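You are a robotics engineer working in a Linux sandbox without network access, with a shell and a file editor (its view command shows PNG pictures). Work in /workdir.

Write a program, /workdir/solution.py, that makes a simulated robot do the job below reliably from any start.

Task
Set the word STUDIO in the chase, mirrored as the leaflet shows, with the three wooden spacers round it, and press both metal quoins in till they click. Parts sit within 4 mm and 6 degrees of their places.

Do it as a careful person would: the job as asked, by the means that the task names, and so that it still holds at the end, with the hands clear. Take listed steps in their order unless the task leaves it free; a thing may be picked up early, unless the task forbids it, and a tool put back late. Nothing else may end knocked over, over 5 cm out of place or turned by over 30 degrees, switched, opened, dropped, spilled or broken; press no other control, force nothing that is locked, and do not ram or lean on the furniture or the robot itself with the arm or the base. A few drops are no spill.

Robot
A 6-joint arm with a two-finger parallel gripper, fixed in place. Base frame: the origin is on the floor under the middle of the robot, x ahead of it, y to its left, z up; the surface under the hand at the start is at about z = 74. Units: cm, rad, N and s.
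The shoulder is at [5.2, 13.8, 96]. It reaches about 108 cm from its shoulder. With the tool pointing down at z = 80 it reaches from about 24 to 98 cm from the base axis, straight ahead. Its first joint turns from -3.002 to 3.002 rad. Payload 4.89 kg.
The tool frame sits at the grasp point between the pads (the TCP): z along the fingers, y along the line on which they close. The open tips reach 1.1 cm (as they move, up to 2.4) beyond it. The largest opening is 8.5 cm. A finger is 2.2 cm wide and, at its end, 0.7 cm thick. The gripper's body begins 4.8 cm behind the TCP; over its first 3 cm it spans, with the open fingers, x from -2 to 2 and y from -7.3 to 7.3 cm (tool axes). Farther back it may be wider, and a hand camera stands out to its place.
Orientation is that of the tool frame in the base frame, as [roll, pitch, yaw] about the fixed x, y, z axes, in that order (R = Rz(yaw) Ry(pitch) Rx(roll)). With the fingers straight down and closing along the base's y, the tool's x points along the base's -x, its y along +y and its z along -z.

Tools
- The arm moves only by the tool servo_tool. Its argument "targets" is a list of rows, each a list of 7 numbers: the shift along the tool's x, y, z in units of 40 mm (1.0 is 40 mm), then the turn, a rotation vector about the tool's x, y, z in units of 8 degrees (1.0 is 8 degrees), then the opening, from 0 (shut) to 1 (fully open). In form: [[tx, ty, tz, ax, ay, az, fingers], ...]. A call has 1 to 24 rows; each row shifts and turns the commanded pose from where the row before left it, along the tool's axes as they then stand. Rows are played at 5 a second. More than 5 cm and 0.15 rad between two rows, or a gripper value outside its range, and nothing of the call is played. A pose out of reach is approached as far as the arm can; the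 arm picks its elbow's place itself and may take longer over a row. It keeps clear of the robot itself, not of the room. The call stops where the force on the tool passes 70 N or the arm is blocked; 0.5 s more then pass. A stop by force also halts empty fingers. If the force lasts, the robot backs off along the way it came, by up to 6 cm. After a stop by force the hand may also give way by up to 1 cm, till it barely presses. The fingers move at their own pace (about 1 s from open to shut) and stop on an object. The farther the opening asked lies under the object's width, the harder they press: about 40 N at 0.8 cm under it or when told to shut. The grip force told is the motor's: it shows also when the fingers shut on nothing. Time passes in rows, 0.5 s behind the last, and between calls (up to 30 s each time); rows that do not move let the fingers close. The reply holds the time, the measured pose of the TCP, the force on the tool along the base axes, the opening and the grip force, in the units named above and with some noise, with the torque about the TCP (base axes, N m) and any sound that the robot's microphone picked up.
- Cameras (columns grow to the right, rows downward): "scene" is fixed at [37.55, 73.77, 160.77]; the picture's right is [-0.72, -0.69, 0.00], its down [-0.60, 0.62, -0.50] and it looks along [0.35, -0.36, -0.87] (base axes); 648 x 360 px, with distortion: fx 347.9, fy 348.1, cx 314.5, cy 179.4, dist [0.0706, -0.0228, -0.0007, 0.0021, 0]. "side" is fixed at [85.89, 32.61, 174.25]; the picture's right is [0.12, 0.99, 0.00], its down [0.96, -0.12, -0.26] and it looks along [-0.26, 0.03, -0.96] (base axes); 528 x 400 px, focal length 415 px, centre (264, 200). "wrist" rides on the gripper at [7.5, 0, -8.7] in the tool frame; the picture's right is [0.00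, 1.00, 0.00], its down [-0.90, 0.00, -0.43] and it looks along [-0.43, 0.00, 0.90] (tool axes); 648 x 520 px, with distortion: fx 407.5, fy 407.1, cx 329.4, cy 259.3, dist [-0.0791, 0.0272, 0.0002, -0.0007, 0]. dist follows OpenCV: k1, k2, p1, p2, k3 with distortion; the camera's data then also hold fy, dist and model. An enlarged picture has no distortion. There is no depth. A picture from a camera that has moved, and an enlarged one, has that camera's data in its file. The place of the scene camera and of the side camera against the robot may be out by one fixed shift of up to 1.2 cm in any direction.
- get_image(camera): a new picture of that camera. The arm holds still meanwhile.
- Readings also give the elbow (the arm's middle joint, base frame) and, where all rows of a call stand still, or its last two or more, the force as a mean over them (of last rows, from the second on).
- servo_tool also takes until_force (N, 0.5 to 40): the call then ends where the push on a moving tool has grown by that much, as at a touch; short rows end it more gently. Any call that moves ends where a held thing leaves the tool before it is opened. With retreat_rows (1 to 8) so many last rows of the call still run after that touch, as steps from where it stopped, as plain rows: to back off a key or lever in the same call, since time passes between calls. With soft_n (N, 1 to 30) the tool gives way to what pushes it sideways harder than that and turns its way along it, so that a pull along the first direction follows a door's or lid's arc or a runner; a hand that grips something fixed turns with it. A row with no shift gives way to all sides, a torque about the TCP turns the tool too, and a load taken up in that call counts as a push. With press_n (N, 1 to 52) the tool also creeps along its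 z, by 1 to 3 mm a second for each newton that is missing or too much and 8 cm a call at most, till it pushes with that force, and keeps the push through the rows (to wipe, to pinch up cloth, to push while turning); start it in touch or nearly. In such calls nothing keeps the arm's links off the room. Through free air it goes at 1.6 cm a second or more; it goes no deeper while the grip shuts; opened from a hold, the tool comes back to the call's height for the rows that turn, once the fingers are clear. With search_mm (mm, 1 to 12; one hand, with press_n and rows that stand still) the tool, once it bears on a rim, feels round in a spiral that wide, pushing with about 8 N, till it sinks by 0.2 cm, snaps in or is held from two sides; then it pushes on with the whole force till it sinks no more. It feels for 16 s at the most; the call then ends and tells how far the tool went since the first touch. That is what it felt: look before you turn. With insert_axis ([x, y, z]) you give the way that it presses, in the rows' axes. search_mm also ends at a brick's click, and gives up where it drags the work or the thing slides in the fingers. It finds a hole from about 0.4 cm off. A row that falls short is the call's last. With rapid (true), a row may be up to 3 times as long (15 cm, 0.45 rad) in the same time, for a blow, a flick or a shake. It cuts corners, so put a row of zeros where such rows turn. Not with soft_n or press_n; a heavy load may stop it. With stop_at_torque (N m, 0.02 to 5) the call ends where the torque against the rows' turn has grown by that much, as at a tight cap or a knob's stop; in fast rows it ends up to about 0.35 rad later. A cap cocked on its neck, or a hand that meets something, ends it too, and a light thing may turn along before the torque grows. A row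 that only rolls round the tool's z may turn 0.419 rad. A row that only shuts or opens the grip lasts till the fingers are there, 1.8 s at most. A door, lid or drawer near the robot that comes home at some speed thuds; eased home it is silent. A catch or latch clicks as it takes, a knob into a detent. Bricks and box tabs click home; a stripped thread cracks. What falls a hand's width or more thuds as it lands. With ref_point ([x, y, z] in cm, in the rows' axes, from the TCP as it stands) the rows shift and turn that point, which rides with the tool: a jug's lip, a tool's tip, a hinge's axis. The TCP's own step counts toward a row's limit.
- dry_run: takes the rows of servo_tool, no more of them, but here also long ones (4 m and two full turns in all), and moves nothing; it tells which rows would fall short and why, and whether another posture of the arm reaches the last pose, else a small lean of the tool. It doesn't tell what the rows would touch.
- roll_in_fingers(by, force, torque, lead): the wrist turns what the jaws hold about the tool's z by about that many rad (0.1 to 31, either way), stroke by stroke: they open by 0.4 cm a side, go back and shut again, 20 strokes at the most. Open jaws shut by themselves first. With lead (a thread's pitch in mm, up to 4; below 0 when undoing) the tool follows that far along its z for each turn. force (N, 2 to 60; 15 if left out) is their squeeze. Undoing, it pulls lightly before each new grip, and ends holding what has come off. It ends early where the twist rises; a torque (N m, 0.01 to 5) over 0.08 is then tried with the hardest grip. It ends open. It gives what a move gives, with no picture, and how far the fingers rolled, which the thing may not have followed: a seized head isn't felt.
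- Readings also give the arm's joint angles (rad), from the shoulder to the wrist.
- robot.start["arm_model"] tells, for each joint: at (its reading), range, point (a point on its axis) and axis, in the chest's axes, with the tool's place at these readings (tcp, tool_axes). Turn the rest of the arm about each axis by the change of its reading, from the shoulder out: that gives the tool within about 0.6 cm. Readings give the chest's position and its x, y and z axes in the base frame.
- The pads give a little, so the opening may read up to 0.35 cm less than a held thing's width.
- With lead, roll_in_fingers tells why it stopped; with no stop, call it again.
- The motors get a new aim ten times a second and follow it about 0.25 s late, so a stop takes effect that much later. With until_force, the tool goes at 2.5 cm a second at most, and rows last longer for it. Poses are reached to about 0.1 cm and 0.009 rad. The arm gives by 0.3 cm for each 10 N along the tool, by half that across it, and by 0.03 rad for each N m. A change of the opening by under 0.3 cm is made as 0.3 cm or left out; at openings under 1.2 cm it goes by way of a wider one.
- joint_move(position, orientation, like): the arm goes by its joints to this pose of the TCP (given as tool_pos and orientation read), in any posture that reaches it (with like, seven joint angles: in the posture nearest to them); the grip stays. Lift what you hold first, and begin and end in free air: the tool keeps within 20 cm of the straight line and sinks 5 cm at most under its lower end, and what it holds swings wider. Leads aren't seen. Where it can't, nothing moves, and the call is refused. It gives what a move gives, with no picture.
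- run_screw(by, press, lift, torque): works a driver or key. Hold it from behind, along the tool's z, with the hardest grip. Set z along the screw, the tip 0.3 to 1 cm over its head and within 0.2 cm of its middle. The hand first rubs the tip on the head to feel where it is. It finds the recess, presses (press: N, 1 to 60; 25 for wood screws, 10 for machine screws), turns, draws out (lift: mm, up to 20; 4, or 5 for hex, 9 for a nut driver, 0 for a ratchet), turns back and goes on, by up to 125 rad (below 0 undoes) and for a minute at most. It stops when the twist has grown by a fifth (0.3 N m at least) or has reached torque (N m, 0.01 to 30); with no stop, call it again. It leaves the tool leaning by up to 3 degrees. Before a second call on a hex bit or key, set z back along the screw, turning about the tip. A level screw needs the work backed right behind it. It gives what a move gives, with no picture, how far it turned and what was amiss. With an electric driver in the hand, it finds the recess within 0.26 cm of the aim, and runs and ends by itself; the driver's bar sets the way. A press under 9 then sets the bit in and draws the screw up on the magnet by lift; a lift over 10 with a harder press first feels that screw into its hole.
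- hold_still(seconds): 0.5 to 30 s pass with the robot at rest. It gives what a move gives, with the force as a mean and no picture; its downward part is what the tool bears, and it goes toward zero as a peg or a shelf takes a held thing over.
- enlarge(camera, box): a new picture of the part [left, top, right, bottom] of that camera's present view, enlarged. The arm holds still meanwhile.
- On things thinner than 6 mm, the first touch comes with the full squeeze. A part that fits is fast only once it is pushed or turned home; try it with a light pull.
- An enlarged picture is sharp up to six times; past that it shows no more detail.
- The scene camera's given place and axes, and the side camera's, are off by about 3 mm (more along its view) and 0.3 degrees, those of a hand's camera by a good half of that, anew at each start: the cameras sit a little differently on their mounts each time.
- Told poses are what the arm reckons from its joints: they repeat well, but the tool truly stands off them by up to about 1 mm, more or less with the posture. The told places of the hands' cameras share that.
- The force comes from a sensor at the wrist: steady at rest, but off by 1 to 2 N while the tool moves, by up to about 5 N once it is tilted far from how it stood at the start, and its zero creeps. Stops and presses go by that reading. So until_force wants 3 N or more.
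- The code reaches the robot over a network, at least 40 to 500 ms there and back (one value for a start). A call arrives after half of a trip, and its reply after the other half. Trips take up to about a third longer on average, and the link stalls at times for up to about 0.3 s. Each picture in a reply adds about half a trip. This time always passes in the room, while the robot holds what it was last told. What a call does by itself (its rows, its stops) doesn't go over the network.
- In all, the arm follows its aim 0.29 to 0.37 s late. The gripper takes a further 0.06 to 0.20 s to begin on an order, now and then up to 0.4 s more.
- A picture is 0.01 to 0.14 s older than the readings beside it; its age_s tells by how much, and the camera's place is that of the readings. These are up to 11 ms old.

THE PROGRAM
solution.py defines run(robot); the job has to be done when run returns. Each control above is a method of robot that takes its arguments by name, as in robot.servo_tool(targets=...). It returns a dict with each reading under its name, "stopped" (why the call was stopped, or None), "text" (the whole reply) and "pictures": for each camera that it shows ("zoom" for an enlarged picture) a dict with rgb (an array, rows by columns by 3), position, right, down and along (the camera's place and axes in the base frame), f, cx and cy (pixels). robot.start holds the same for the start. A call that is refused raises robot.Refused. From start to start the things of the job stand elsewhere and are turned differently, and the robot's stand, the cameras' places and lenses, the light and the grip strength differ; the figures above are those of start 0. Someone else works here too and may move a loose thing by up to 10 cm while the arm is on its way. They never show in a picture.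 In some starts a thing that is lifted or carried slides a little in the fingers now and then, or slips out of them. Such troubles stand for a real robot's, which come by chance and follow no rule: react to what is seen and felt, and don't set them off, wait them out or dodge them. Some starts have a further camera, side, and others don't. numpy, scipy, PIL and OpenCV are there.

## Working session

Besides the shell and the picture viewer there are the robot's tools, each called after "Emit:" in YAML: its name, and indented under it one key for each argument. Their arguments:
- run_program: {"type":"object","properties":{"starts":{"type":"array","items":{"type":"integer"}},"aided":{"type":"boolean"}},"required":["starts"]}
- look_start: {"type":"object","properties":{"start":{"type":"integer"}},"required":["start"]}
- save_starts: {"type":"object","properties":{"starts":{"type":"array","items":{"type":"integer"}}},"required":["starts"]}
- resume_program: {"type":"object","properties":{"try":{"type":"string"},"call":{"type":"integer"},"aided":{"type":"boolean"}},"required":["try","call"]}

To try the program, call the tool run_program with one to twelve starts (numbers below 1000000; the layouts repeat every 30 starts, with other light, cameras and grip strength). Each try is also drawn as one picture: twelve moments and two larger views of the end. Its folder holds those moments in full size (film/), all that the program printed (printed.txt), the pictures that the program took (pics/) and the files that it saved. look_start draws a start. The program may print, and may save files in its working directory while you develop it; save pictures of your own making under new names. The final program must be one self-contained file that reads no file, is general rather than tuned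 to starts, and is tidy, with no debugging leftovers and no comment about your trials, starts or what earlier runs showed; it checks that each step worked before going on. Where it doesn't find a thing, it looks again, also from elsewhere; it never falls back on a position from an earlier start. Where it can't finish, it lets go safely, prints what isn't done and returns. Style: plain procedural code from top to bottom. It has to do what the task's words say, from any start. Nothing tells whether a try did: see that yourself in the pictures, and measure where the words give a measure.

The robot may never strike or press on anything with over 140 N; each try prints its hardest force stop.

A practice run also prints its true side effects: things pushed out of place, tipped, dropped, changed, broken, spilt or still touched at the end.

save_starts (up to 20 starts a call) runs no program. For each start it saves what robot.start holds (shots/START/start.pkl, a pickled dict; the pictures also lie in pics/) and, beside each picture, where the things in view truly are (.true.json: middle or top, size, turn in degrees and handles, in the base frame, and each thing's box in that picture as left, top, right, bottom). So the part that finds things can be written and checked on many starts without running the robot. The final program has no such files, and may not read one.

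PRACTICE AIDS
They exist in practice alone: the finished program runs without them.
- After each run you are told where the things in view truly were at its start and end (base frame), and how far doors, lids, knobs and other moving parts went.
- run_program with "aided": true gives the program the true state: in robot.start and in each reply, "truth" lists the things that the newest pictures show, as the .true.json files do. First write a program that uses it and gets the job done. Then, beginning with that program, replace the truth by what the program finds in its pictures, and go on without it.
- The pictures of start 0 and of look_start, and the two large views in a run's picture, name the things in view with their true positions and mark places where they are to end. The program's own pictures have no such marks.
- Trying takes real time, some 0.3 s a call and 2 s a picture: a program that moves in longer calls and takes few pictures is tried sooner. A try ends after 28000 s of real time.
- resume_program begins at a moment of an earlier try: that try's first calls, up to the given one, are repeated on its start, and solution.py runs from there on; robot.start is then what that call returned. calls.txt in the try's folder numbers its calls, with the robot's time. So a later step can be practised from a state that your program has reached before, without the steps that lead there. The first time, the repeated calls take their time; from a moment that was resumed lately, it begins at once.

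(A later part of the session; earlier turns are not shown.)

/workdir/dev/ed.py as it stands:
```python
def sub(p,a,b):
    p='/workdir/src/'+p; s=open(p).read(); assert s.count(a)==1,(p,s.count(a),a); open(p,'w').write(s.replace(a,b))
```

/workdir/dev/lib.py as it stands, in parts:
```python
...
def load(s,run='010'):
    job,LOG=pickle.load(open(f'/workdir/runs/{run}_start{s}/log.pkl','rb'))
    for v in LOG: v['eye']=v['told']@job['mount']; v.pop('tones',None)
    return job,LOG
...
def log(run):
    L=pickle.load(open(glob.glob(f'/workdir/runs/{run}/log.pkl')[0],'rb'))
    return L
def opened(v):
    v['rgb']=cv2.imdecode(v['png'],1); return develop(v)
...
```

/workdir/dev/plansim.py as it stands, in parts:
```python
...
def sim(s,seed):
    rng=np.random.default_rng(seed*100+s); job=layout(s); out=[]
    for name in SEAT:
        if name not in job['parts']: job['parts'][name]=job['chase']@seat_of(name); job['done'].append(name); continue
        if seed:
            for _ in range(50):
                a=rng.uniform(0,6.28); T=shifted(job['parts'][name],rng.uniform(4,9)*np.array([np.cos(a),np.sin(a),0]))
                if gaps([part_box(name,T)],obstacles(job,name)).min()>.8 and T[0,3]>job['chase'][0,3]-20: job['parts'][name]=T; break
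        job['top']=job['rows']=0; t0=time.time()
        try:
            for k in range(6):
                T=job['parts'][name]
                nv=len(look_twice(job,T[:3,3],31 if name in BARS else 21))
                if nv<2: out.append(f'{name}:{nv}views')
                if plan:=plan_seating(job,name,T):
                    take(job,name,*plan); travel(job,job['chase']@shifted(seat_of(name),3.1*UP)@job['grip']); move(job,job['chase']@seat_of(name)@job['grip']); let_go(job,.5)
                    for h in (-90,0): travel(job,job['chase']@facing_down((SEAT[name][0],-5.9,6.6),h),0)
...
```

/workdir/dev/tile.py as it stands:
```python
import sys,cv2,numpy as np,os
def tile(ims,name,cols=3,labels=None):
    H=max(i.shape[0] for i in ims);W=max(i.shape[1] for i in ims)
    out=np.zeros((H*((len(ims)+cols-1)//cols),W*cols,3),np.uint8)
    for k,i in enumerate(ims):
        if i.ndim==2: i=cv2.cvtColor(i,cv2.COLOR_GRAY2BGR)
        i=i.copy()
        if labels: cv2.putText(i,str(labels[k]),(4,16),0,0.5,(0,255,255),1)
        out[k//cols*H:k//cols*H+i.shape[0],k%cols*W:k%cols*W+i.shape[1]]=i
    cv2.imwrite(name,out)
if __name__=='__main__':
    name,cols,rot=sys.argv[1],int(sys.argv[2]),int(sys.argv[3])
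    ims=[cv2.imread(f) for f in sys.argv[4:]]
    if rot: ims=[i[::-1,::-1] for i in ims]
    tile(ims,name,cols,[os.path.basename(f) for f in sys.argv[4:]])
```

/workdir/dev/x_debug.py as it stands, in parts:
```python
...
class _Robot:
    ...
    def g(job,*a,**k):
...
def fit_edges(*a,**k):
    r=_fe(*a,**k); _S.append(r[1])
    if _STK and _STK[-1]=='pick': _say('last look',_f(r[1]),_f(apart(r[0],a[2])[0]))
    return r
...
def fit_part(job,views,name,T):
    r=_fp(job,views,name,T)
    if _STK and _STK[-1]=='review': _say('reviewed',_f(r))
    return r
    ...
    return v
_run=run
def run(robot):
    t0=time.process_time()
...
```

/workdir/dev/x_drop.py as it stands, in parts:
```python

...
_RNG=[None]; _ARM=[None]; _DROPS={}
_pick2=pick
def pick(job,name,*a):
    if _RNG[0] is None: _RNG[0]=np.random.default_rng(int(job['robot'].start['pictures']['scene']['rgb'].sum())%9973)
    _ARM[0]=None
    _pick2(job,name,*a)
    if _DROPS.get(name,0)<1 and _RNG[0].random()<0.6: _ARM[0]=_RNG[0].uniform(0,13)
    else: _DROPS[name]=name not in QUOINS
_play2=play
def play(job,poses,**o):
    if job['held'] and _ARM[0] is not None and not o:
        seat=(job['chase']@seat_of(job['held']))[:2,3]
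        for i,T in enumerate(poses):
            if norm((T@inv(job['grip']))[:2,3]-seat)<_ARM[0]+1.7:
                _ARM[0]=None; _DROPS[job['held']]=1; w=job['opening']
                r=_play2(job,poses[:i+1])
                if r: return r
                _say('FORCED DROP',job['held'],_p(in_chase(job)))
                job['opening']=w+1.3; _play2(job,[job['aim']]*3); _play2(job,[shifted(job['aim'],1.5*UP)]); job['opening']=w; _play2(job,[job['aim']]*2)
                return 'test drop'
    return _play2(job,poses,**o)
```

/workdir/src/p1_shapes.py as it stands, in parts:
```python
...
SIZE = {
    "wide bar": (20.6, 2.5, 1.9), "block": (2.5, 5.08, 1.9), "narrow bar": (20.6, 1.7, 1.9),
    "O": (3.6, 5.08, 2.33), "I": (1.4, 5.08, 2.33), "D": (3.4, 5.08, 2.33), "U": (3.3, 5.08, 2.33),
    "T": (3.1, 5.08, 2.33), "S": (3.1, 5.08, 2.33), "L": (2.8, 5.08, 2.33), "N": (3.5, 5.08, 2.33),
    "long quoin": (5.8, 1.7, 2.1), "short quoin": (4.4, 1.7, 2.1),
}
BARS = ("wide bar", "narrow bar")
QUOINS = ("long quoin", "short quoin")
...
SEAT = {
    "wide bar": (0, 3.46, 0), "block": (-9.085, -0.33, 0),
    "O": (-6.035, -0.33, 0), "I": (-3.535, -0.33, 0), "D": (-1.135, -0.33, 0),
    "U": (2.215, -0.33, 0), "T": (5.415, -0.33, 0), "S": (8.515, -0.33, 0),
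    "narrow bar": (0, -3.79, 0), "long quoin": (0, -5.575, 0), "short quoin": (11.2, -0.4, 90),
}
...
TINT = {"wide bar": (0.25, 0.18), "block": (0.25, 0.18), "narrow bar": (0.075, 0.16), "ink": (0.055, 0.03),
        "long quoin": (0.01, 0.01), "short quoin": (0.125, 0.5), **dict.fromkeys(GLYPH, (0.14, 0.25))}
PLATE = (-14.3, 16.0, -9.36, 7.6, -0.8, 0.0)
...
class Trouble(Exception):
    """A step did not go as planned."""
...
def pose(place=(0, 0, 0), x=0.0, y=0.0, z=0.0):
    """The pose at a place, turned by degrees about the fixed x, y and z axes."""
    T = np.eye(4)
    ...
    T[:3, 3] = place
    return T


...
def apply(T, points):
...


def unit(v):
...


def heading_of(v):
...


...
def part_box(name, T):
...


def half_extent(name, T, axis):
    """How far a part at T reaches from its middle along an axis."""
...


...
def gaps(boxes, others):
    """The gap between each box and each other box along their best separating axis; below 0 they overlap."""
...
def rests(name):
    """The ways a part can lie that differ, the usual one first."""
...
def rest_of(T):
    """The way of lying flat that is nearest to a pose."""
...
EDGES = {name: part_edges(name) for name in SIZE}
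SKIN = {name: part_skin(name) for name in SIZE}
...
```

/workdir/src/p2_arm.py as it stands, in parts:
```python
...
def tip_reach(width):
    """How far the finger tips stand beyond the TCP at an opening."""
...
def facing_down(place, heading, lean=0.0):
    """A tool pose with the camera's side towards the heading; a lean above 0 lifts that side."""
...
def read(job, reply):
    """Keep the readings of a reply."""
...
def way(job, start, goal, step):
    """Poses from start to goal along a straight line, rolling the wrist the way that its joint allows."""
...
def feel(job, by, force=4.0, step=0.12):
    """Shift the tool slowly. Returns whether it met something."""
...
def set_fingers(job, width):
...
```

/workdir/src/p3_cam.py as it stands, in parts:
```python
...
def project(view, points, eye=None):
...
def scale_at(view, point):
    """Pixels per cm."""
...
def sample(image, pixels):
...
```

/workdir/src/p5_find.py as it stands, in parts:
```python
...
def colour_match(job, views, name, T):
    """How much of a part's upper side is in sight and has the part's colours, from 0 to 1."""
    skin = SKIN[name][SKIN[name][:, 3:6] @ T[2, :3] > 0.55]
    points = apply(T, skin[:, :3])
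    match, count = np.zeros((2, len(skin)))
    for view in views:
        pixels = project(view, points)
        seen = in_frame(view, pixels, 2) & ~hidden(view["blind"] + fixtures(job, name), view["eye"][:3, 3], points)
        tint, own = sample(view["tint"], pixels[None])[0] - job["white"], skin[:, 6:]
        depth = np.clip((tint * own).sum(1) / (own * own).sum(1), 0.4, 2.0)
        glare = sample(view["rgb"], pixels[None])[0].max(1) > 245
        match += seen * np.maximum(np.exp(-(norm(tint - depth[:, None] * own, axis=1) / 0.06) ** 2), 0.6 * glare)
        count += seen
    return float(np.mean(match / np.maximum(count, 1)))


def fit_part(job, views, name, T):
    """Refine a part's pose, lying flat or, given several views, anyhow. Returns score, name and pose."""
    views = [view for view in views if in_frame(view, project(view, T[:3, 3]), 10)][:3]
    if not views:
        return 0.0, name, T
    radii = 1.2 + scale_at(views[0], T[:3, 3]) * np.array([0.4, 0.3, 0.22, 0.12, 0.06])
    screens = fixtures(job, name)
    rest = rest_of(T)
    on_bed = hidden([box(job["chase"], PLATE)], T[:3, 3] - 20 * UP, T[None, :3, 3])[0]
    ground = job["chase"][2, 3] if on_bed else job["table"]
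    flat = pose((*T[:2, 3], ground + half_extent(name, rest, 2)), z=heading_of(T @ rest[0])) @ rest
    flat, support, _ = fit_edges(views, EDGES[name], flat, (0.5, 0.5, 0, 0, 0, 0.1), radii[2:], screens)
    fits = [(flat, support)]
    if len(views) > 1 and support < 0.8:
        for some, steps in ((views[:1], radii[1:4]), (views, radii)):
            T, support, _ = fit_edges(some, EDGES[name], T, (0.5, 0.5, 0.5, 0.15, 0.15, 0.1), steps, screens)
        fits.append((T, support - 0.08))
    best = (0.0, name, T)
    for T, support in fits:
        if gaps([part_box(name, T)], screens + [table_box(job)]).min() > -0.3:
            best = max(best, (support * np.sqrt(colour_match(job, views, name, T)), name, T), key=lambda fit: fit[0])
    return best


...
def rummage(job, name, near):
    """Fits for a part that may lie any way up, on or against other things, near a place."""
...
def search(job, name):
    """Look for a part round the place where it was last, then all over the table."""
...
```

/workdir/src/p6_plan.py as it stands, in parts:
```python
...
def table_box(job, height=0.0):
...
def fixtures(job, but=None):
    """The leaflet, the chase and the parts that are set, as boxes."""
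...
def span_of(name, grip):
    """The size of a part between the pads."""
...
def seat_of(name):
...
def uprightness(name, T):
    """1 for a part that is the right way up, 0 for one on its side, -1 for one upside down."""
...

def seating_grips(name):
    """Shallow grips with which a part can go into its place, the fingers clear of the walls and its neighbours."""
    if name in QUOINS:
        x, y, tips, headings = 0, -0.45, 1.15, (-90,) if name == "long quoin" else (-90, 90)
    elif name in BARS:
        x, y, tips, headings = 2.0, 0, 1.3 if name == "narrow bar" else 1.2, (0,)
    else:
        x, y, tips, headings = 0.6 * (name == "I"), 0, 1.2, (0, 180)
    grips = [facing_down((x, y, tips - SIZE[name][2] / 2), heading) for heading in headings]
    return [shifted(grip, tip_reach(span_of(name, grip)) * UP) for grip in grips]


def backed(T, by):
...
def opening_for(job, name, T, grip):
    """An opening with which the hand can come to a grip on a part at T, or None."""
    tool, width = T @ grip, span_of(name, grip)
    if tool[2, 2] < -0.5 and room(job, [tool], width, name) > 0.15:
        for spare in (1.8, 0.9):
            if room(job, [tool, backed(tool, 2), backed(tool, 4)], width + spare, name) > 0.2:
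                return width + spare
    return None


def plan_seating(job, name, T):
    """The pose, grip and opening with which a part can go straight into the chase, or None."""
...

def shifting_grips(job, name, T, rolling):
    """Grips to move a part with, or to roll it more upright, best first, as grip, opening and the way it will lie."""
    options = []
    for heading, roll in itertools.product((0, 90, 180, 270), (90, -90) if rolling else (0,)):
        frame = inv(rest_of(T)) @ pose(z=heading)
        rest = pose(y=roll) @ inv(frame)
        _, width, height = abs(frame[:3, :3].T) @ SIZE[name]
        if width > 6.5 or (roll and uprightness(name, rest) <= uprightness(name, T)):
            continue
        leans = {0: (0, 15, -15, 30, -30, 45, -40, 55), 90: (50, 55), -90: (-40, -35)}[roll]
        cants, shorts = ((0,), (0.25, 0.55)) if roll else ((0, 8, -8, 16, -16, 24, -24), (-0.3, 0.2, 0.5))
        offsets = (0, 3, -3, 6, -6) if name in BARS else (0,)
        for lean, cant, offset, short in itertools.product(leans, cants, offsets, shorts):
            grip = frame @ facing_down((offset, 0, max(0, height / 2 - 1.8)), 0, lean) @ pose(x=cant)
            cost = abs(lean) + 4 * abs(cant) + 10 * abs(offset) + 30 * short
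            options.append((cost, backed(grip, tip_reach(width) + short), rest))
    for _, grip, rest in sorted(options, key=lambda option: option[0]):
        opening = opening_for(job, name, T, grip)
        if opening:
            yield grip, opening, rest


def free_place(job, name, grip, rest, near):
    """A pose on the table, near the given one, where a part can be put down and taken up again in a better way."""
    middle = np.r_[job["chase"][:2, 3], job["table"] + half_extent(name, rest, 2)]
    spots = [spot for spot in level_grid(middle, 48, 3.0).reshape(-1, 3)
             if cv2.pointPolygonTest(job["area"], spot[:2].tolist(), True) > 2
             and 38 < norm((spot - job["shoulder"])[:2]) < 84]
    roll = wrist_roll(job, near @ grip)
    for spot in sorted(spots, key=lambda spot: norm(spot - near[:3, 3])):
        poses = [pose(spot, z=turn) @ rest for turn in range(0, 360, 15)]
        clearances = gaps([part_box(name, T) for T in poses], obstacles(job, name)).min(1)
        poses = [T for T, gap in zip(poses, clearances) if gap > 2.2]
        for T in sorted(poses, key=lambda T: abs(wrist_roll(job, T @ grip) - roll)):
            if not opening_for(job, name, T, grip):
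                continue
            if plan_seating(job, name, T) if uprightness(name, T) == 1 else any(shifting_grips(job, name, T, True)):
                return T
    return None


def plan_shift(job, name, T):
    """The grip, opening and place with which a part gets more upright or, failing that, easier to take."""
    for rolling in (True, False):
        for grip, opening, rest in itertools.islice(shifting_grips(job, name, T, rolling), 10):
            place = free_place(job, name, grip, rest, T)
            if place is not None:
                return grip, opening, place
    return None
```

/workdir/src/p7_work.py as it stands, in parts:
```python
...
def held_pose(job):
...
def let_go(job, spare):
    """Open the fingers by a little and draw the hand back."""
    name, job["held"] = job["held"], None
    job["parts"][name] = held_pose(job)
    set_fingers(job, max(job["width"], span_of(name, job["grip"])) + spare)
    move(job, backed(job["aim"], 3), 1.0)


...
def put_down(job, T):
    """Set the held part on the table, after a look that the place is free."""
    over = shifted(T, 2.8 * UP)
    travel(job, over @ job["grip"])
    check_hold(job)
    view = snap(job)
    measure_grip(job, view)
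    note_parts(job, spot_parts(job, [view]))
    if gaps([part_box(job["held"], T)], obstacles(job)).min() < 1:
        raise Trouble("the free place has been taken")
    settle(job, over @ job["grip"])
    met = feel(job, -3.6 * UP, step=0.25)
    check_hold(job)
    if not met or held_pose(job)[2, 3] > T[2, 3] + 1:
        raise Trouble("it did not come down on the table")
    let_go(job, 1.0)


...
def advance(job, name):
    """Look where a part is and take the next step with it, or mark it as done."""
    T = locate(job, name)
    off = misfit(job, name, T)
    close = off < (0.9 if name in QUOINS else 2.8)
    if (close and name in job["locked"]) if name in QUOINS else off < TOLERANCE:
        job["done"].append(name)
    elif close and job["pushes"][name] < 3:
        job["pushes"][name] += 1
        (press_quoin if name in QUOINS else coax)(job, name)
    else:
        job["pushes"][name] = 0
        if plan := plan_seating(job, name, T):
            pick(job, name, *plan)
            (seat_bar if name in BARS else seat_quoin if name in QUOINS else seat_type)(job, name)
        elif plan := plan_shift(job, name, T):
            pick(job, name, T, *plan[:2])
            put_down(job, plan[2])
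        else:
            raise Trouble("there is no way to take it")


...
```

View /workdir/v/a.png

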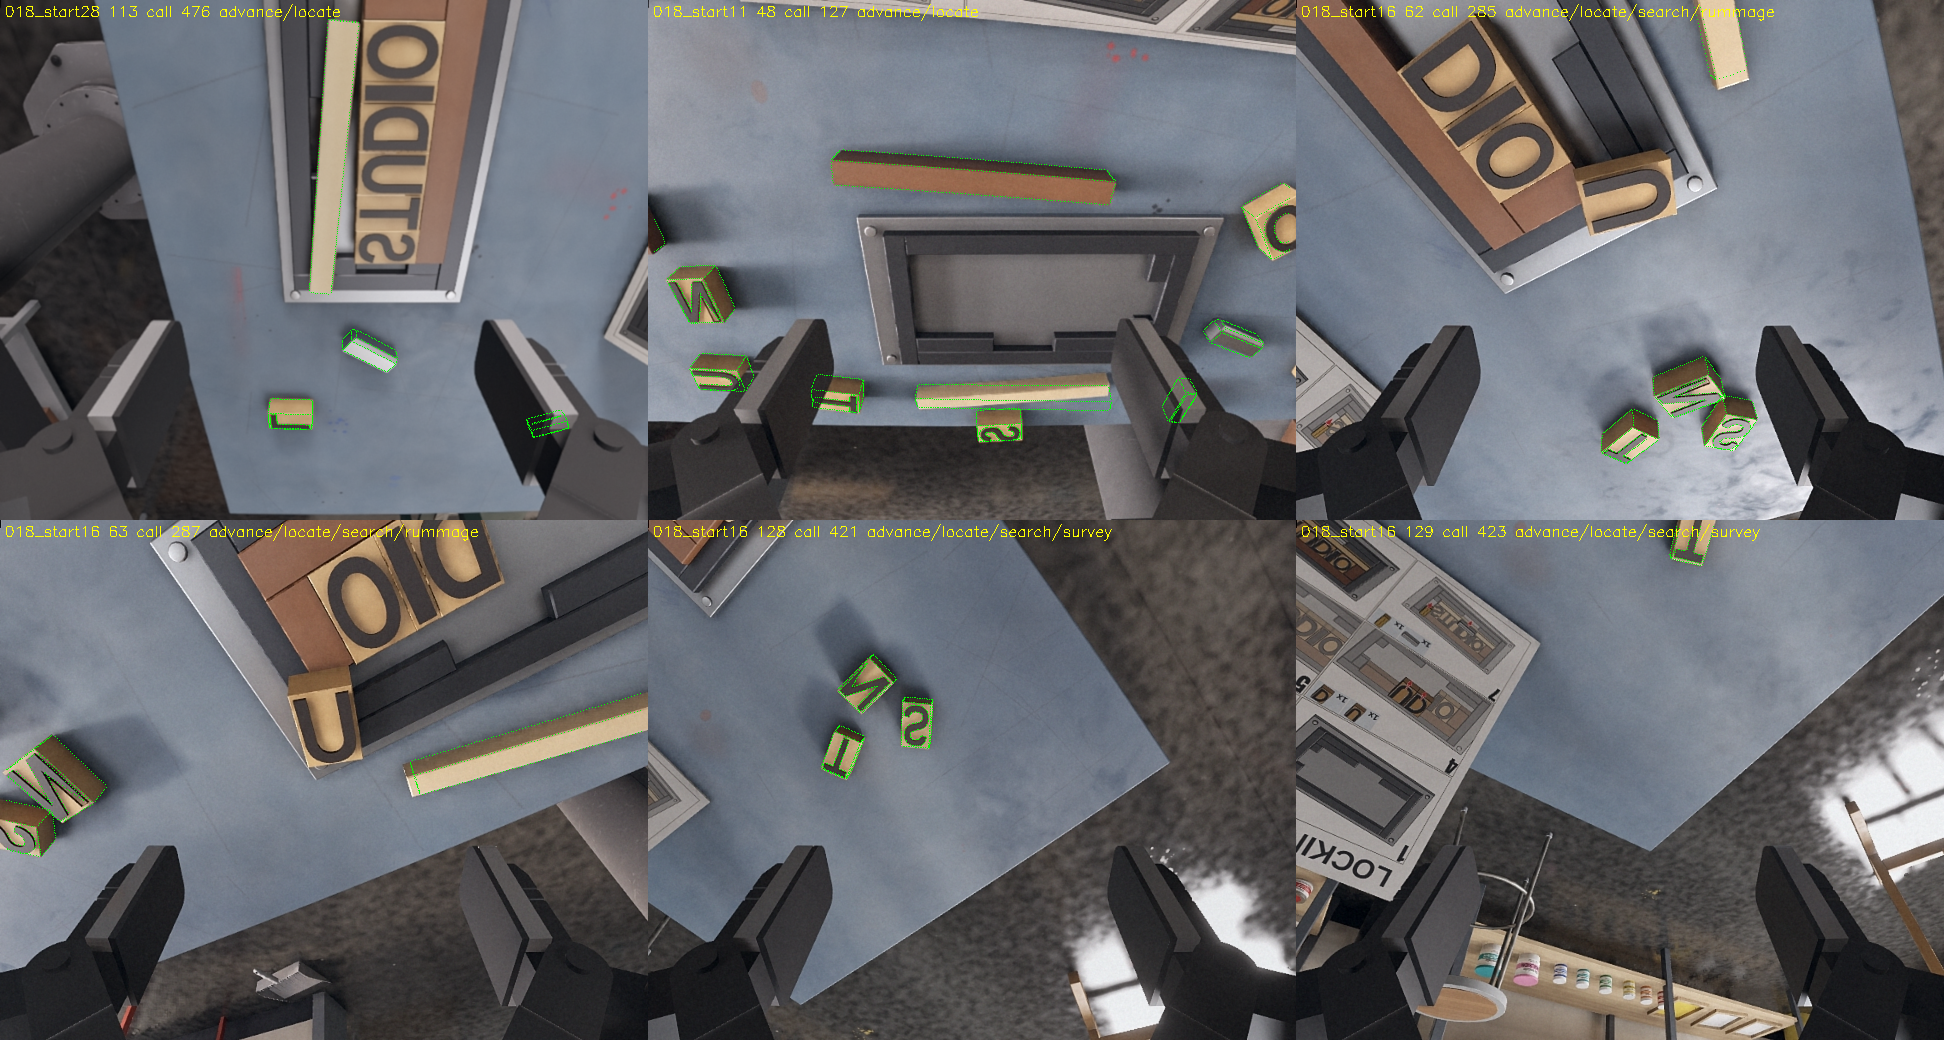

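```bash
cd /workdir/dev; cat > t23.py <<'E'
from lib import *
np.set_printoptions(precision=2,suppress=True)
def P(T): return f"{T[:3,3]} {Rotation.from_matrix(T[:3,:3]).as_euler('xyz',True).round()}"
print(log('018_start28')[113]['truth']['narrow bar'])
L=log('018_start16')
for i in (144,150):
    vs=[opened(L[i]),opened(L[i+1])]; j=L[i]['job']; T=j['parts']['U']; print(P(T),L[i]['truth']['U']['centre'])
    radii = 1.2 + scale_at(vs[0], T[:3, 3]) * np.array([0.4, 0.3, 0.22, 0.12, 0.06]); sc=fixtures(j,'U')
    T1,s,_=fit_edges(vs[:1],EDGES['U'],T,(0.5, 0.5, 0.5, 0.15, 0.15, 0.1),radii[1:4],sc); print(' one',P(T1),s)
    T2,s,_=fit_edges(vs,EDGES['U'],T1,(0.5, 0.5, 0.5, 0.15, 0.15, 0.1),radii,sc); print(' two',P(T2),s,colour_match(j,vs,'U',T2),gaps([part_box('U',T2)],sc).min())
    r=fit_part(j,vs,'U',T); print(r[0],P(r[2]))
    rest=rest_of(T); flat = pose((*T[:2, 3], j['chase'][2,3] + half_extent('U', rest, 2)), z=heading_of(T @ rest[0])) @ rest
    F,s,_=fit_edges(vs, EDGES['U'], flat, (0.5, 0.5, 0, 0, 0, 0.1), radii[2:], sc); print(' flat',P(F),s)
E
python3 t23.py
```

```text
{'name': 'narrow furniture bar', 'centre': [53.0, 17.5, 76.7], 'size': [20.6, 1.7, 1.9], 'yaw': -95.0, 'tilt': 90, 'foot_top_z': [75.8, 77.5]}
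[58.23 30.67 77.54] [  12.    0. -109.] [58.3, 30.7, 77.5]
 one [58.21 30.64 77.59] [  13.   -0. -110.] 0.905384067005175
 two [58.23 30.66 77.51] [  11.   -0. -109.] 0.8179687364637903 0.8966534006285667 -0.3186831173248408
0.0 [58.23 30.66 77.51] [  11.   -0. -109.]
 flat [58.28 30.5  76.  ] [   0.    0. -111.] 0.28629561096962225
[58.24 30.66 77.55] [  11.   -0. -109.] [58.3, 30.7, 77.5]
 one [58.26 30.65 77.58] [  12.   -0. -110.] 0.8802155758930668
 two [58.24 30.66 77.53] [  11.   -0. -109.] 0.795105681819979 0.8863465366927598 -0.3052556406283329
0.0 [58.24 30.66 77.53] [  11.   -0. -109.]
 flat [58.21 30.52 76.  ] [   0.    0. -109.] 0.29296827007160087
```

```bash
cd /workdir/dev; python3 - <<'E'
from ed import sub
sub('p5_find.py',"screens + [table_box(job)]).min() > -0.3:","screens + [table_box(job)]).min() > -0.4:")
sub('p7_work.py','''        job["done"].append(name)
''','''        job["done"].append(name)
        job["parts"][name] = job["chase"] @ seat_of(name)
''')
E
cat > t24.py <<'E'
from lib import *
import lib
np.set_printoptions(precision=2,suppress=True)
G=vars(lib)
S=[]
for d in sorted(glob.glob('/workdir/runs/0*')):
    if int(d[14:17])<14: continue
    try: L=log(d.split('/')[-1])
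    except: continue
    for i,v in enumerate(L[:-1]):
        if 'rummage' in v['tag'] and 'rummage' in L[i+1]['tag']:
            j=v['job']; name=next(n for n in SEAT if n not in j['done']); S.append((d[14:],i,name,v,L[i+1]))
pickle.dump(S,open('/tmp/rum.pkl','wb')); print(len(S))
E
cat > t25.py <<'E'
from lib import *
import lib
G=vars(lib)
S=pickle.load(open('/tmp/rum.pkl','rb')); k=int(sys.argv[1])
for d,i,name,a,b in S[k::2]:
    j=a['job']; vs=[opened(dict(a)),opened(dict(b))]; G['look_twice']=lambda *x:vs; t=b['truth'][name]
    for n in j['done']: j['parts'][n]=j['chase']@seat_of(n)
    near=j['last seen'][name] if 'last seen' in j else np.array(t['centre'])+(1,1,0)
    t0=time.time(); R=rummage(j,name,near)
    good=[(n,round(f[0],2)) for n,f in enumerate(R) if f[1]==name and norm(f[2][:3,3]-t['centre'])<.4 and f[0]>.5]
    bad=max([f[0] for f in R if f[1]==name and norm(f[2][:3,3]-t['centre'])>=.4]+[0])
    print(d,i,name,t['centre'][2],t['tilt'],'off %.1f'%norm((near-t['centre'])[:2]),'hits',len(good),'first',good[0][0] if good else None,'best',max([g[1] for g in good]+[0]),'bad %.2f'%bad,'%.0fs'%(time.time()-t0),flush=True)
E
python3 t24.py; (python3 t25.py 0 > /tmp/a0 & python3 t25.py 1 > /tmp/a1; wait); sort /tmp/a0 /tmp/a1
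```

```text
22
Still running in the background as job /tmp/bash_jobs.1000/e46270895d43 (pid 4845).
```

```bash
cat /tmp/a0 /tmp/a1; top -b -n1 | head -12
```

```text
016_start3 89 long quoin 74.8 90 off 45.0 hits 0 first None best 0 bad 0.48 61s
018_start16 62 U 77.5 12 off 0.2 hits 3 first 0 best 0.69 bad 0.18 94s
018_start16 94 U 77.5 12 off 0.2 hits 5 first 0 best 0.69 bad 0.27 61s
018_start16 126 U 77.5 12 off 0.2 hits 4 first 0 best 0.69 bad 0.26 75s
018_start16 148 U 77.5 12 off 0.1 hits 2 first 0 best 0.7 bad 0.20 159s
018_start16 170 U 77.5 12 off 0.1 hits 4 first 0 best 0.69 bad 0.32 109s
017_start25 118 short quoin 75.0 0 off 0.1 hits 5 first 0 best 0.53 bad 0.40 60s
018_start16 78 U 77.5 12 off 0.2 hits 4 first 0 best 0.68 bad 0.29 93s
018_start16 110 U 77.5 12 off 0.2 hits 5 first 0 best 0.72 bad 0.28 60s
018_start16 142 U 77.5 12 off 0.2 hits 5 first 0 best 0.7 bad 0.28 77s
018_start16 154 U 77.5 12 off 0.1 hits 4 first 0 best 0.71 bad 0.32 157s
018_start16 186 U 77.5 12 off 0.1 hits 4 first 0 best 0.72 bad 0.33 96s
top - 08:47:38 up  3:01,  0 users,  load average: 4.00, 3.52, 2.43
Tasks: 84 total, 3 running, 81 sleep, 0 d-sleep, 0 stopped, 0 zombie
%Cpu(s):100.0 us,  0.0 sy,  0.0 ni,  0.0 id,  0.0 wa,  0.0 hi,  0.0 si,  0.0 st 
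MiB Mem :   3984.7 total,   3213.6 free,    560.1 used,    441.1 buff/cache     
MiB Swap:      0.0 total,      0.0 free,      0.0 used.   3424.7 avail Mem 

  PID USER      PR  NI    VIRT    RES    SHR S  %CPU  %MEM     TIME+ COMMAND
 4855 agent     20   0  552656 168188  47964 R 103.1   4.1   9:39.79 python3.13
 4854 agent     20   0  528316 144036  48012 R  84.4   3.5   9:39.51 python3.13
  444 root      20   0   26236  20040   5064 S   4.7   0.5   0:56.22 python3.13
    1 root      10 -10   66068  13560   9976 S   0.0   0.3   1:00.38 process_a+
    2 root      20   0       0      0      0 S   0.0   0.0   0:00.00 kthreadd
```

```bash
kill -- -$(cat /tmp/bash_jobs.1000/e46270895d43/pid); cd /workdir; sed -i '1i import os; os.environ["OMP_NUM_THREADS"]=os.environ["OPENBLAS_NUM_THREADS"]="1"' dev/lib.py; cat > dev/scores.py <<'E'
import glob,re,collections,sys
import numpy as np
S=collections.defaultdict(list)
for d in sorted(sum([glob.glob(f'/workdir/runs/{a}_*') for a in sys.argv[1:]],[])):
    cur=None; last=''; out=[]; snap=0; prev=''
    for l in open(d+'/trace.txt'):
        m=re.match(r'\d+ +snap (\d+)',l)
        if m: snap=int(m.group(1))
        m=re.match(r'\d+ +locate ([A-Za-z ]+)$',l)
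        if m: cur=m.group(1)
        if 'noted' in l: last=l
        if 'locate ->' in l: S[cur].append((float(re.search(r' '+cur+r':(\S+)',last).group(1)),d[14:].replace('_start','/'),snap))
        m=re.match(r'\d+ +(search|rummage) ([A-Za-z ]+)',l)
        if m: out.append(f"{m.group(1)[:3]}{'0' if 'locate' in prev else ''}:{m.group(2).strip()}@{snap}")
        prev=l
    if out and '018' not in d: print(d[14:],*out)
for n,v in S.items(): print(n,len(v),np.median([x[0] for x in v]),sorted(v)[:3])
E
python3 dev/scores.py 016 017 018
```

```text
016_start3 sea:long quoin@86 rum:long quoin@88
017_start23 sea:long quoin@75
017_start25 sea:short quoin@115 rum:short quoin@117
wide bar 78 0.81 [(0.72, '016/11', 12), (0.72, '018/11', 12), (0.73, '017/21', 12)]
block 60 0.795 [(0.56, '017/18', 26), (0.6, '018/18', 31), (0.65, '016/14', 22)]
O 60 0.8 [(0.65, '017/20', 31), (0.72, '017/25', 24), (0.72, '017/25', 28)]
I 54 0.77 [(0.62, '018/18', 42), (0.64, '016/12', 34), (0.68, '017/28', 30)]
D 72 0.775 [(0.59, '018/26', 55), (0.64, '018/18', 53), (0.69, '017/18', 40)]
U 55 0.81 [(0.69, '018/18', 59), (0.69, '018/18', 68), (0.7, '017/18', 46)]
T 58 0.82 [(0.67, '018/18', 77), (0.73, '017/18', 52), (0.73, '017/20', 59)]
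S 54 0.82 [(0.66, '018/18', 100), (0.71, '017/18', 62), (0.72, '017/18', 58)]
narrow bar 72 0.85 [(0.58, '017/18', 72), (0.67, '018/28', 82), (0.67, '018/28', 110)]
long quoin 115 0.78 [(0.51, '017/25', 86), (0.58, '017/25', 90), (0.6, '016/3', 98)]
short quoin 102 0.675 [(0.52, '017/25', 121), (0.53, '017/20', 99), (0.54, '017/25', 125)]
```

```bash
cd /workdir/dev; cat > t26.py <<'E'
from lib import *
S=[]
for d in sorted(glob.glob('/workdir/runs/0*')):
    if int(d[14:17])<16: continue
    try: L=log(d.split('/')[-1])
    except: continue
    for i,v in enumerate(L[:-2]):
        if v['tag'].endswith('locate') and L[i+1]['tag'].endswith('locate') and not L[i+2]['tag'].endswith('locate'):
            j=v['job']; name=next(n for n in SEAT if n not in j['done'])
            if name in QUOINS and name in L[i+2]['job']['parts']: S.append((d[14:],i,name,v,L[i+1],L[i+2]['job']['parts'][name]))
pickle.dump(S,open('/tmp/quo.pkl','wb')); print(len(S))
E
cat > t27.py <<'E'
from lib import *
np.set_printoptions(precision=2,suppress=True)
S=pickle.load(open('/tmp/quo.pkl','rb')); R=[]; TT={n:[] for n in QUOINS}
for d,i,name,a,b,T in S:
    j=a['job']; vs=[opened(dict(a)),opened(dict(b))]
    s,_,T=fit_part(j,vs,name,T); c=colour_match(j,vs,name,T)
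    crops=[]
    for v in vs:
        p=project(v,T[:3,3]).astype(int); crops.append(cv2.resize(cv2.getRectSubPix(v['rgb'][:,:,::-1].copy(),(130,130),tuple(map(float,p))),(190,190)))
        skin = SKIN[name][SKIN[name][:, 3:6] @ T[2, :3] > 0.55]; px=project(v,apply(T,skin[:,:3]))
        TT[name].append(np.r_[np.median(sample(v['tint'],px[None])[0],0)-j['white'],np.median(sample(v['rgb'],px[None])[0].max(1))])
    R.append((s,c,d,i,name,np.hstack(crops)))
R.sort(key=lambda r:r[0])
tile([r[5] for r in R[:12]],'/workdir/v/a.png',4,[f'{r[2][4:]} {r[3]} e{r[0]/r[1]**.5:.2f} c{r[1]:.2f}' for r in R[:12]])
for n in QUOINS: print(n,np.percentile(TT[n],[0,3,25,50,75,97,100],axis=0).T)
E
python3 t26.py; python3 t27.py
```

```text
151
long quoin [[ -0.04  -0.01  -0.     0.01   0.01   0.03   0.03]
 [ -0.03  -0.01   0.     0.01   0.01   0.02   0.04]
 [105.   123.   162.25 183.5  209.   253.77 255.  ]]
short quoin [[ -0.03   0.03   0.12   0.17   0.21   0.23   0.24]
 [  0.     0.25   0.59   0.67   0.69   0.73   0.73]
 [107.   115.54 157.38 181.   210.25 246.46 255.  ]]
```

View /workdir/v/a.png

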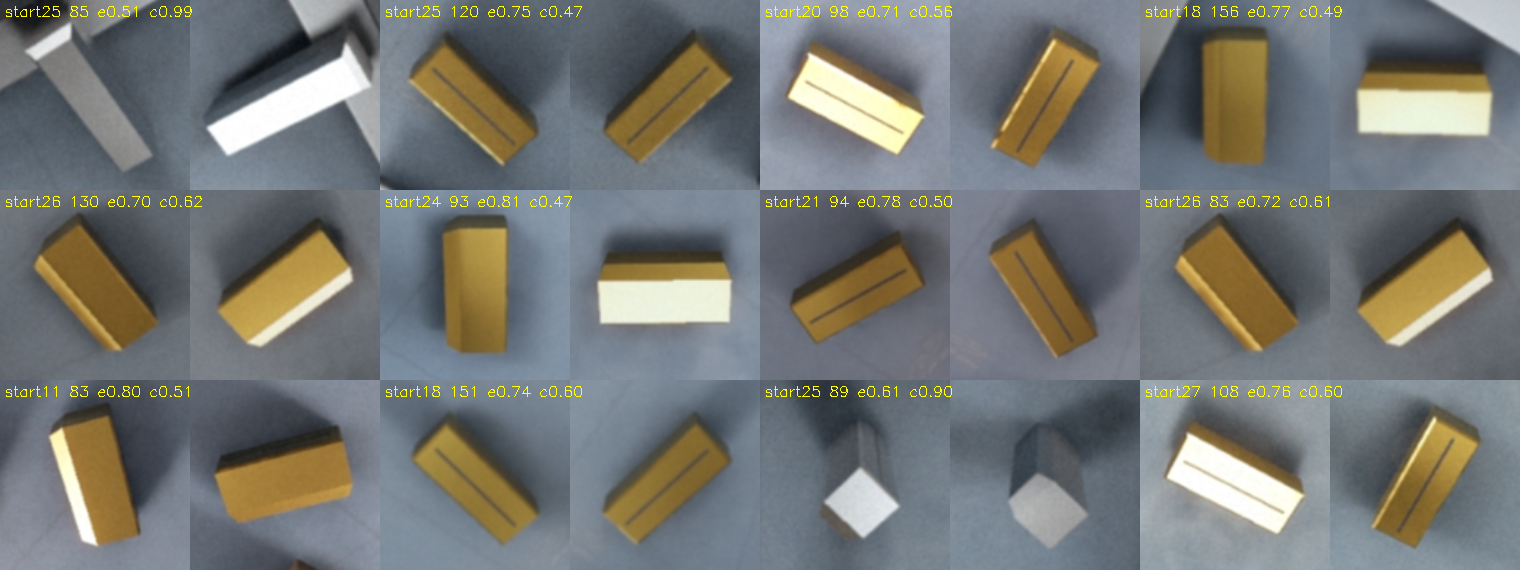

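```bash
cd /workdir/dev; python3 - <<'E'
from ed import sub
sub('p1_shapes.py','(0.125, 0.5)','(0.135, 0.5)')
sub('p5_find.py','''        glare = sample(view["rgb"], pixels[None])[0].max(1) > 245
        match += seen * np.maximum(np.exp(-(norm(tint - depth[:, None] * own, axis=1) / 0.06) ** 2), 0.6 * glare)
''','''        off = norm(tint - depth[:, None] * own, axis=1) / np.maximum(0.06, 0.2 * norm(own, axis=1))
        glare = sample(view["rgb"], pixels[None])[0].max(1) > 238
        match += seen * np.maximum(np.exp(-off ** 2), 0.7 * glare)
''')
sub('p6_plan.py','''def seating_grips(name):''','''def on_edge(T):
    return abs(T[2, :3]).max() < 0.9


def seating_grips(name):''')
sub('p6_plan.py','for spare in (1.8, 0.9):','for spare in (1.8, 0.9, 0.5):')
p='/workdir/src/p6_plan.py'
s=open(p).read()
a=s.index('def shifting_grips'); b=s.index('def free_place')
s=s[:a]+'''def deep_grips(name, T, rolls):
    """Grips to move a part with, or to give it a quarter roll that leaves it more upright,
    each as cost, grip and the way it will lie."""
    for heading, roll in itertools.product((0, 90, 180, 270), rolls):
        frame = inv(rest_of(T)) @ pose(z=heading)
        rest = pose(y=roll) @ inv(frame)
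        _, width, height = abs(frame[:3, :3].T) @ SIZE[name]
        if width > 6.5 or (roll and uprightness(name, rest) <= uprightness(name, T)):
            continue
        leans = {0: (0, 15, -15, 30, -30, 45, -40, 55), 90: (50, 55), -90: (-40, -35)}[roll]
        cants, shorts = ((0,), (0.25, 0.55)) if roll else ((0, 8, -8, 16, -16, 24, -24), (-0.3, 0.2, 0.5))
        offsets = (0, 3, -3, 6, -6) if name in BARS else (0,)
        for lean, cant, offset, short in itertools.product(leans, cants, offsets, shorts):
            grip = frame @ facing_down((offset, 0, max(0, height / 2 - 1.8)), 0, lean) @ pose(x=cant)
            cost = abs(lean) + 4 * abs(cant) + 10 * abs(offset) + 30 * short + 20 * half_extent(name, rest, 2)
            yield cost, backed(grip, tip_reach(width) + short), rest


def tipping_grips(name, T):
    """Grips to stand a bar that lies on its side on an edge, from where it topples upright; in the same form."""
    rest = rest_of(T)
    height = half_extent(name, rest, 2) - 0.65 + tip_reach(SIZE[name][2])
    for offset, heading, tilt in itertools.product((0, 3, -3), (0, 180), (38, -38)):
        yield abs(offset), inv(rest) @ facing_down((offset, 0, height), heading), pose(x=tilt) @ rest


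def shifting_grips(job, name, T, righting):
    """The grips that the hand can take to move a part or to right it, best first, as grip, opening and way to lie."""
    if righting and name in BARS and uprightness(name, T) < 1:
        options = tipping_grips(name, T)
    else:
        options = deep_grips(name, T, (90, -90) if righting else (0,))
    for _, grip, rest in sorted(options, key=lambda option: option[0]):
        if opening := opening_for(job, name, T, grip):
            yield grip, opening, rest


def handy(job, name, T):
    """Whether a part that is let go at T can then be seated or, if it is not upright yet, be righted."""
    if on_edge(T):
        T = pose((*T[:2, 3], job["table"] + SIZE[name][2] / 2), z=heading_of(T[:, 0]))
    return plan_seating(job, name, T) if uprightness(name, T) == 1 else any(shifting_grips(job, name, T, True))


'''+s[b:]
open(p,'w').write(s)
sub('p6_plan.py','''            if not opening_for(job, name, T, grip):
                continue
            if plan_seating(job, name, T) if uprightness(name, T) == 1 else any(shifting_grips(job, name, T, True)):
''','''            if opening_for(job, name, T, grip) and handy(job, name, T):
''')
sub('p6_plan.py','''    for rolling in (True, False):
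        for grip, opening, rest in itertools.islice(shifting_grips(job, name, T, rolling), 10):''','''    for righting in (True, False):
        for grip, opening, rest in itertools.islice(shifting_grips(job, name, T, righting), 10):''')
sub('p7_work.py','''    """Open the fingers by a little and draw the hand back."""
    name, job["held"] = job["held"], None
    job["parts"][name] = held_pose(job)
    set_fingers(job, max(job["width"], span_of(name, job["grip"])) + spare)
''','''    """Open the fingers by a little and draw the hand back; a part that stands on an edge is toppled on the way."""
    name, job["held"] = job["held"], None
    job["parts"][name] = held_pose(job)
    set_fingers(job, max(job["width"], span_of(name, job["grip"])) + spare)
    if on_edge(job["parts"][name]):
        feel(job, -2.5 * unit(job["aim"][:3, 2] * (1, 1, 0)), 6.0, 0.25)
''')
sub('p7_work.py','''        raise Trouble("it did not come down on the table")
    let_go(job, 1.0)''','''        raise Trouble("it did not come down on the table")
    let_go(job, 0.5 if on_edge(T) else 1.0)''')
# planner test: parts lying any way
p='/workdir/dev/plansim.py'
s=open(p).read()
s=s.replace("        job['top']=job['rows']=0;","""        if seed>=10:
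            T=job['parts'][name]; r=rests(name)[rng.integers(len(rests(name)))]
            job['parts'][name]=pose((*T[:2,3],74+half_extent(name,r,2)),z=heading_of(T[:,0]))@r
        job['top']=job['rows']=0;""")
open(p,'w').write(s)
p='/workdir/dev/x_drop.py'
s=open(p).read()
s=s.replace("if _DROPS.get(name,0)<1 and _RNG[0].random()<0.6: _ARM[0]=_RNG[0].uniform(0,13)\n    else: _DROPS[name]=name not in QUOINS","if name in BARS and _DROPS.get(name,0)<3 and uprightness(name,a[0])==1: _ARM[0]=_RNG[0].uniform(0,8)\n    elif name not in _DROPS and _RNG[0].random()<0.3: _ARM[0]=_RNG[0].uniform(0,10)").replace("_DROPS[job['held']]=1;","_DROPS[job['held']]=_DROPS.get(job['held'],0)+1;")
open(p,'w').write(s)
p='/workdir/dev/x_debug.py'
s=open(p).read()
s=s.replace("_run=run\n","""_print=print; _SEEN=set()
def print(*a,**k):
    if k or a not in _SEEN: _print(*(a if k else [str(x)[:200].replace('; the commanded pose is now the measured one','') for x in a]),**k)
    if not k: _SEEN.add(a)
_run=run
""").replace(">1100",">1300")
open(p,'w').write(s)
E
sh mk.sh dev/x_drop.py; (timeout 550 python3 plansim.py 10 > /tmp/ps0.txt 2>&1 &  timeout 550 python3 plansim.py 11 > /tmp/ps1.txt 2>&1; wait); cat /tmp/ps0.txt /tmp/ps1.txt | cut -c1-200
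```

```text
0 10 block:high7 I:high7 narrow bar:cant38 narrow bar:cant38 narrow bar:cant38 FAIL narrow bar loop held=None r=64 leaf=[ -9. -37.]
1 10 wide bar:cant38 wide bar:cant38 wide bar:cant38 FAIL wide bar loop held=None r=78 leaf=[-3. -4.] I:high7 D:high7 U:high7 T:high7
2 10 wide bar:cant38 wide bar:cant38 wide bar:cant38 FAIL wide bar loop held=None r=69 leaf=[ 27. -16.] block:high7 O:high7 I:high7 S:1views FAIL S no way to take held=None r=110 leaf=[-36.   1.] narr
3 10 D:high7 U:high7 T:high7 narrow bar:cant38 narrow bar:cant38 narrow bar:cant38 FAIL narrow bar loop held=None r=64 leaf=[-12. -37.]
4 10 O:high7
5 10 wide bar:cant38 wide bar:cant38 wide bar:cant38 FAIL wide bar loop held=None r=84 leaf=[ 3. -4.] I:high7 D:high7 S:high7 short quoin:high7
6 10 wide bar:high7 narrow bar:cant38 narrow bar:cant38 narrow bar:cant38 FAIL narrow bar loop held=None r=45 leaf=[ -3. -37.] long quoin:high9
7 10 block:high7 I:high7 S:high7
8 10 block:high7 O:high9 I:high7 U:high7 T:high7 S:high7 long quoin:high9
9 10 I:high7 D:high7 U:high7 T:high7 S:high7 long quoin:high9
10 10 I:high7 long quoin:high9
12 10 wide bar:cant38 wide bar:cant38 wide bar:cant38 FAIL wide bar loop held=None r=56 leaf=[ 18. -28.] O:high7 I:high7 U:high7 long quoin:high7
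13 10 wide bar:cant38 wide bar:cant38 wide bar:cant38 FAIL wide bar loop held=None r=80 leaf=[ 6. -4.] narrow bar:cant38 narrow bar:cant38 narrow bar:cant38 FAIL narrow bar loop held=None r=69 leaf=[-
14 10 block:high7 I:high7 long quoin:high9
15 10 wide bar:cant38 wide bar:cant38 wide bar:cant38 FAIL wide bar loop held=None r=78 leaf=[ 9. -4.] O:high7 D:high7 S:high7 long quoin:high9
16 10 block:high7 D:high7 narrow bar:cant38 narrow bar:cant38 narrow bar:cant38 FAIL narrow bar loop held=None r=63 leaf=[-21. -28.]
17 10 O:high7 I:high7 S:high7 narrow bar:cant38 narrow bar:cant38 narrow bar:cant38 FAIL narrow bar loop held=None r=66 leaf=[-21. -34.]
18 10 wide bar:cant38 wide bar:cant38 wide bar:cant38 FAIL wide bar loop held=None r=83 leaf=[-24. -19.] O:high7
19 10 block:high7 S:high7
20 10 I:high7 D:high7 U:high7 long quoin:high9
21 10 wide bar:cant38 wide bar:cant38 wide bar:cant38 FAIL wide bar loop held=None r=83 leaf=[12. -7.] O:high7 I:high7 U:high7 S:high7 long quoin:high9
22 10 O:high7 narrow bar:cant38 narrow bar:cant38 narrow bar:cant38 FAIL narrow bar loop held=None r=55 leaf=[-12. -37.]
23 10 U:high7 S:high7 narrow bar:cant38 narrow bar:cant38 narrow bar:cant38 FAIL narrow bar loop held=None r=83 leaf=[-27. -19.] long quoin:high9 short quoin:high7
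24 10 U:high7 narrow bar:cant38 narrow bar:cant38 narrow bar:cant38 FAIL narrow bar loop held=None r=62 leaf=[ -3. -37.]
25 10 block:high7 O:high7 T:high7 S:high7 short quoin:high7
26 10 wide bar:cant38 wide bar:cant38 wide bar:cant38 FAIL wide bar loop held=None r=83 leaf=[ 3. -4.] block:high7 I:high7 D:high7 U:high7 T:high7 S:high7
27 10 wide bar:cant38 wide bar:cant38 wide bar:cant38 FAIL wide bar loop held=None r=83 leaf=[-0. -4.] O:high7 I:high7 T:high7 narrow bar:cant38 narrow bar:cant38 narrow bar:cant38 FAIL narrow bar loo
28 10 wide bar:high7 block:high7 D:high7 U:high7 S:high7 narrow bar:cant38 narrow bar:cant38 narrow bar:cant38 FAIL narrow bar loop held=None r=40 leaf=[ 18. -34.] short quoin:high10
29 10 wide bar:cant38 wide bar:cant38 wide bar:cant38 FAIL wide bar loop held=None r=76 leaf=[24. -7.] block:1views block:cant7 O:high7 D:high7 U:high7 narrow bar:cant38 narrow bar:cant38 narrow bar:c
{'cant0': 363, 'cant38': 72, 'fail': 25, 'cant7': 1}
0 11 FAIL block no way to take held=None r=105 leaf=[-24.   3.] I:high7 S:high7 short quoin:high7
1 11 wide bar:cant8 S:high7
2 11 block:high7 O:high7 narrow bar:cant38 narrow bar:cant38 narrow bar:cant38 FAIL narrow bar loop held=None r=61 leaf=[ -6. -37.]
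3 11 I:high7
4 11 block:high7 O:high7 narrow bar:cant38 narrow bar:cant38 narrow bar:cant38 FAIL narrow bar loop held=None r=59 leaf=[ -9. -37.]
5 11 block:high7 I:high7 D:high7 T:high7 short quoin:high7
6 11 block:high7 O:high7 I:high7 T:high7 long quoin:high9
7 11 U:high7 narrow bar:cant38 narrow bar:cant38 narrow bar:cant38 FAIL narrow bar loop held=None r=59 leaf=[ -0. -37.]
8 11 wide bar:cant38 wide bar:cant38 wide bar:cant38 FAIL wide bar loop held=None r=76 leaf=[-21.  -5.] block:high7 I:high7 D:high7 long quoin:high9
9 11 wide bar:cant38 wide bar:cant38 wide bar:cant38 FAIL wide bar loop held=None r=83 leaf=[-3. -4.] U:high7 T:high7 S:high7 long quoin:high9
10 11 I:high7 narrow bar:cant38 narrow bar:cant38 narrow bar:cant38 FAIL narrow bar loop held=None r=44 leaf=[  9. -37.] long quoin:high9 short quoin:high7
11 11 block:high7 D:high7 U:high7 T:high7 S:high7 long quoin:high9 short quoin:high7
12 11 wide bar:cant38 wide bar:cant38 wide bar:cant38 FAIL wide bar loop held=None r=56 leaf=[ 18. -28.] O:high7 D:high7 U:high7 narrow bar:cant38 narrow bar:cant38 narrow bar:cant38 FAIL narrow bar l
13 11 I:high7 D:high7
14 11 T:high7
15 11 wide bar:cant38 wide bar:cant38 wide bar:cant38 FAIL wide bar loop held=None r=78 leaf=[ 9. -4.] S:high7 narrow bar:cant38 narrow bar:cant38 narrow bar:cant38 FAIL narrow bar loop held=None r=53
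16 11 wide bar:cant38 wide bar:cant38 wide bar:cant38 FAIL wide bar loop held=None r=71 leaf=[15. -7.] I:high7 U:high7
17 11 U:high7
18 11 O:high7 I:high7 T:high7 S:high7
19 11 wide bar:cant38 wide bar:cant38 wide bar:cant38 FAIL wide bar loop held=None r=80 leaf=[ 3. -4.] D:high7
20 11 D:high7 S:high7
21 11 wide bar:cant38 wide bar:cant38 wide bar:cant38 FAIL wide bar loop held=None r=83 leaf=[12. -7.] I:high7 D:high7 narrow bar:cant38 narrow bar:cant38 narrow bar:cant38 FAIL narrow bar loop held=N
22 11 O:high7 D:high7
23 11 O:high7 D:high7 U:high7 T:high7 long quoin:high9
24 11 O:high7 D:high7 T:high7
25 11 block:high7 long quoin:high9 short quoin:high7
26 11 block:high7 I:high7 D:high7 U:high7 T:high7 narrow bar:cant38 narrow bar:cant38 narrow bar:cant38 FAIL narrow bar loop held=None r=69 leaf=[-21. -34.]
27 11 wide bar:cant38 wide bar:cant38 wide bar:cant38 FAIL wide bar loop held=None r=83 leaf=[-0. -4.] I:high7 T:1views FAIL T no way to take held=None r=107 leaf=[-48.  -7.] short quoin:high7
29 11 wide bar:cant38 wide bar:cant38 wide bar:cant38 FAIL wide bar loop held=None r=74 leaf=[ 21. -10.] block:high7 O:high7 narrow bar:cant38 narrow bar:cant38 narrow bar:cant38 FAIL narrow bar loop 
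{'fail': 20, 'cant0': 340, 'cant8': 1, 'cant38': 54}
```

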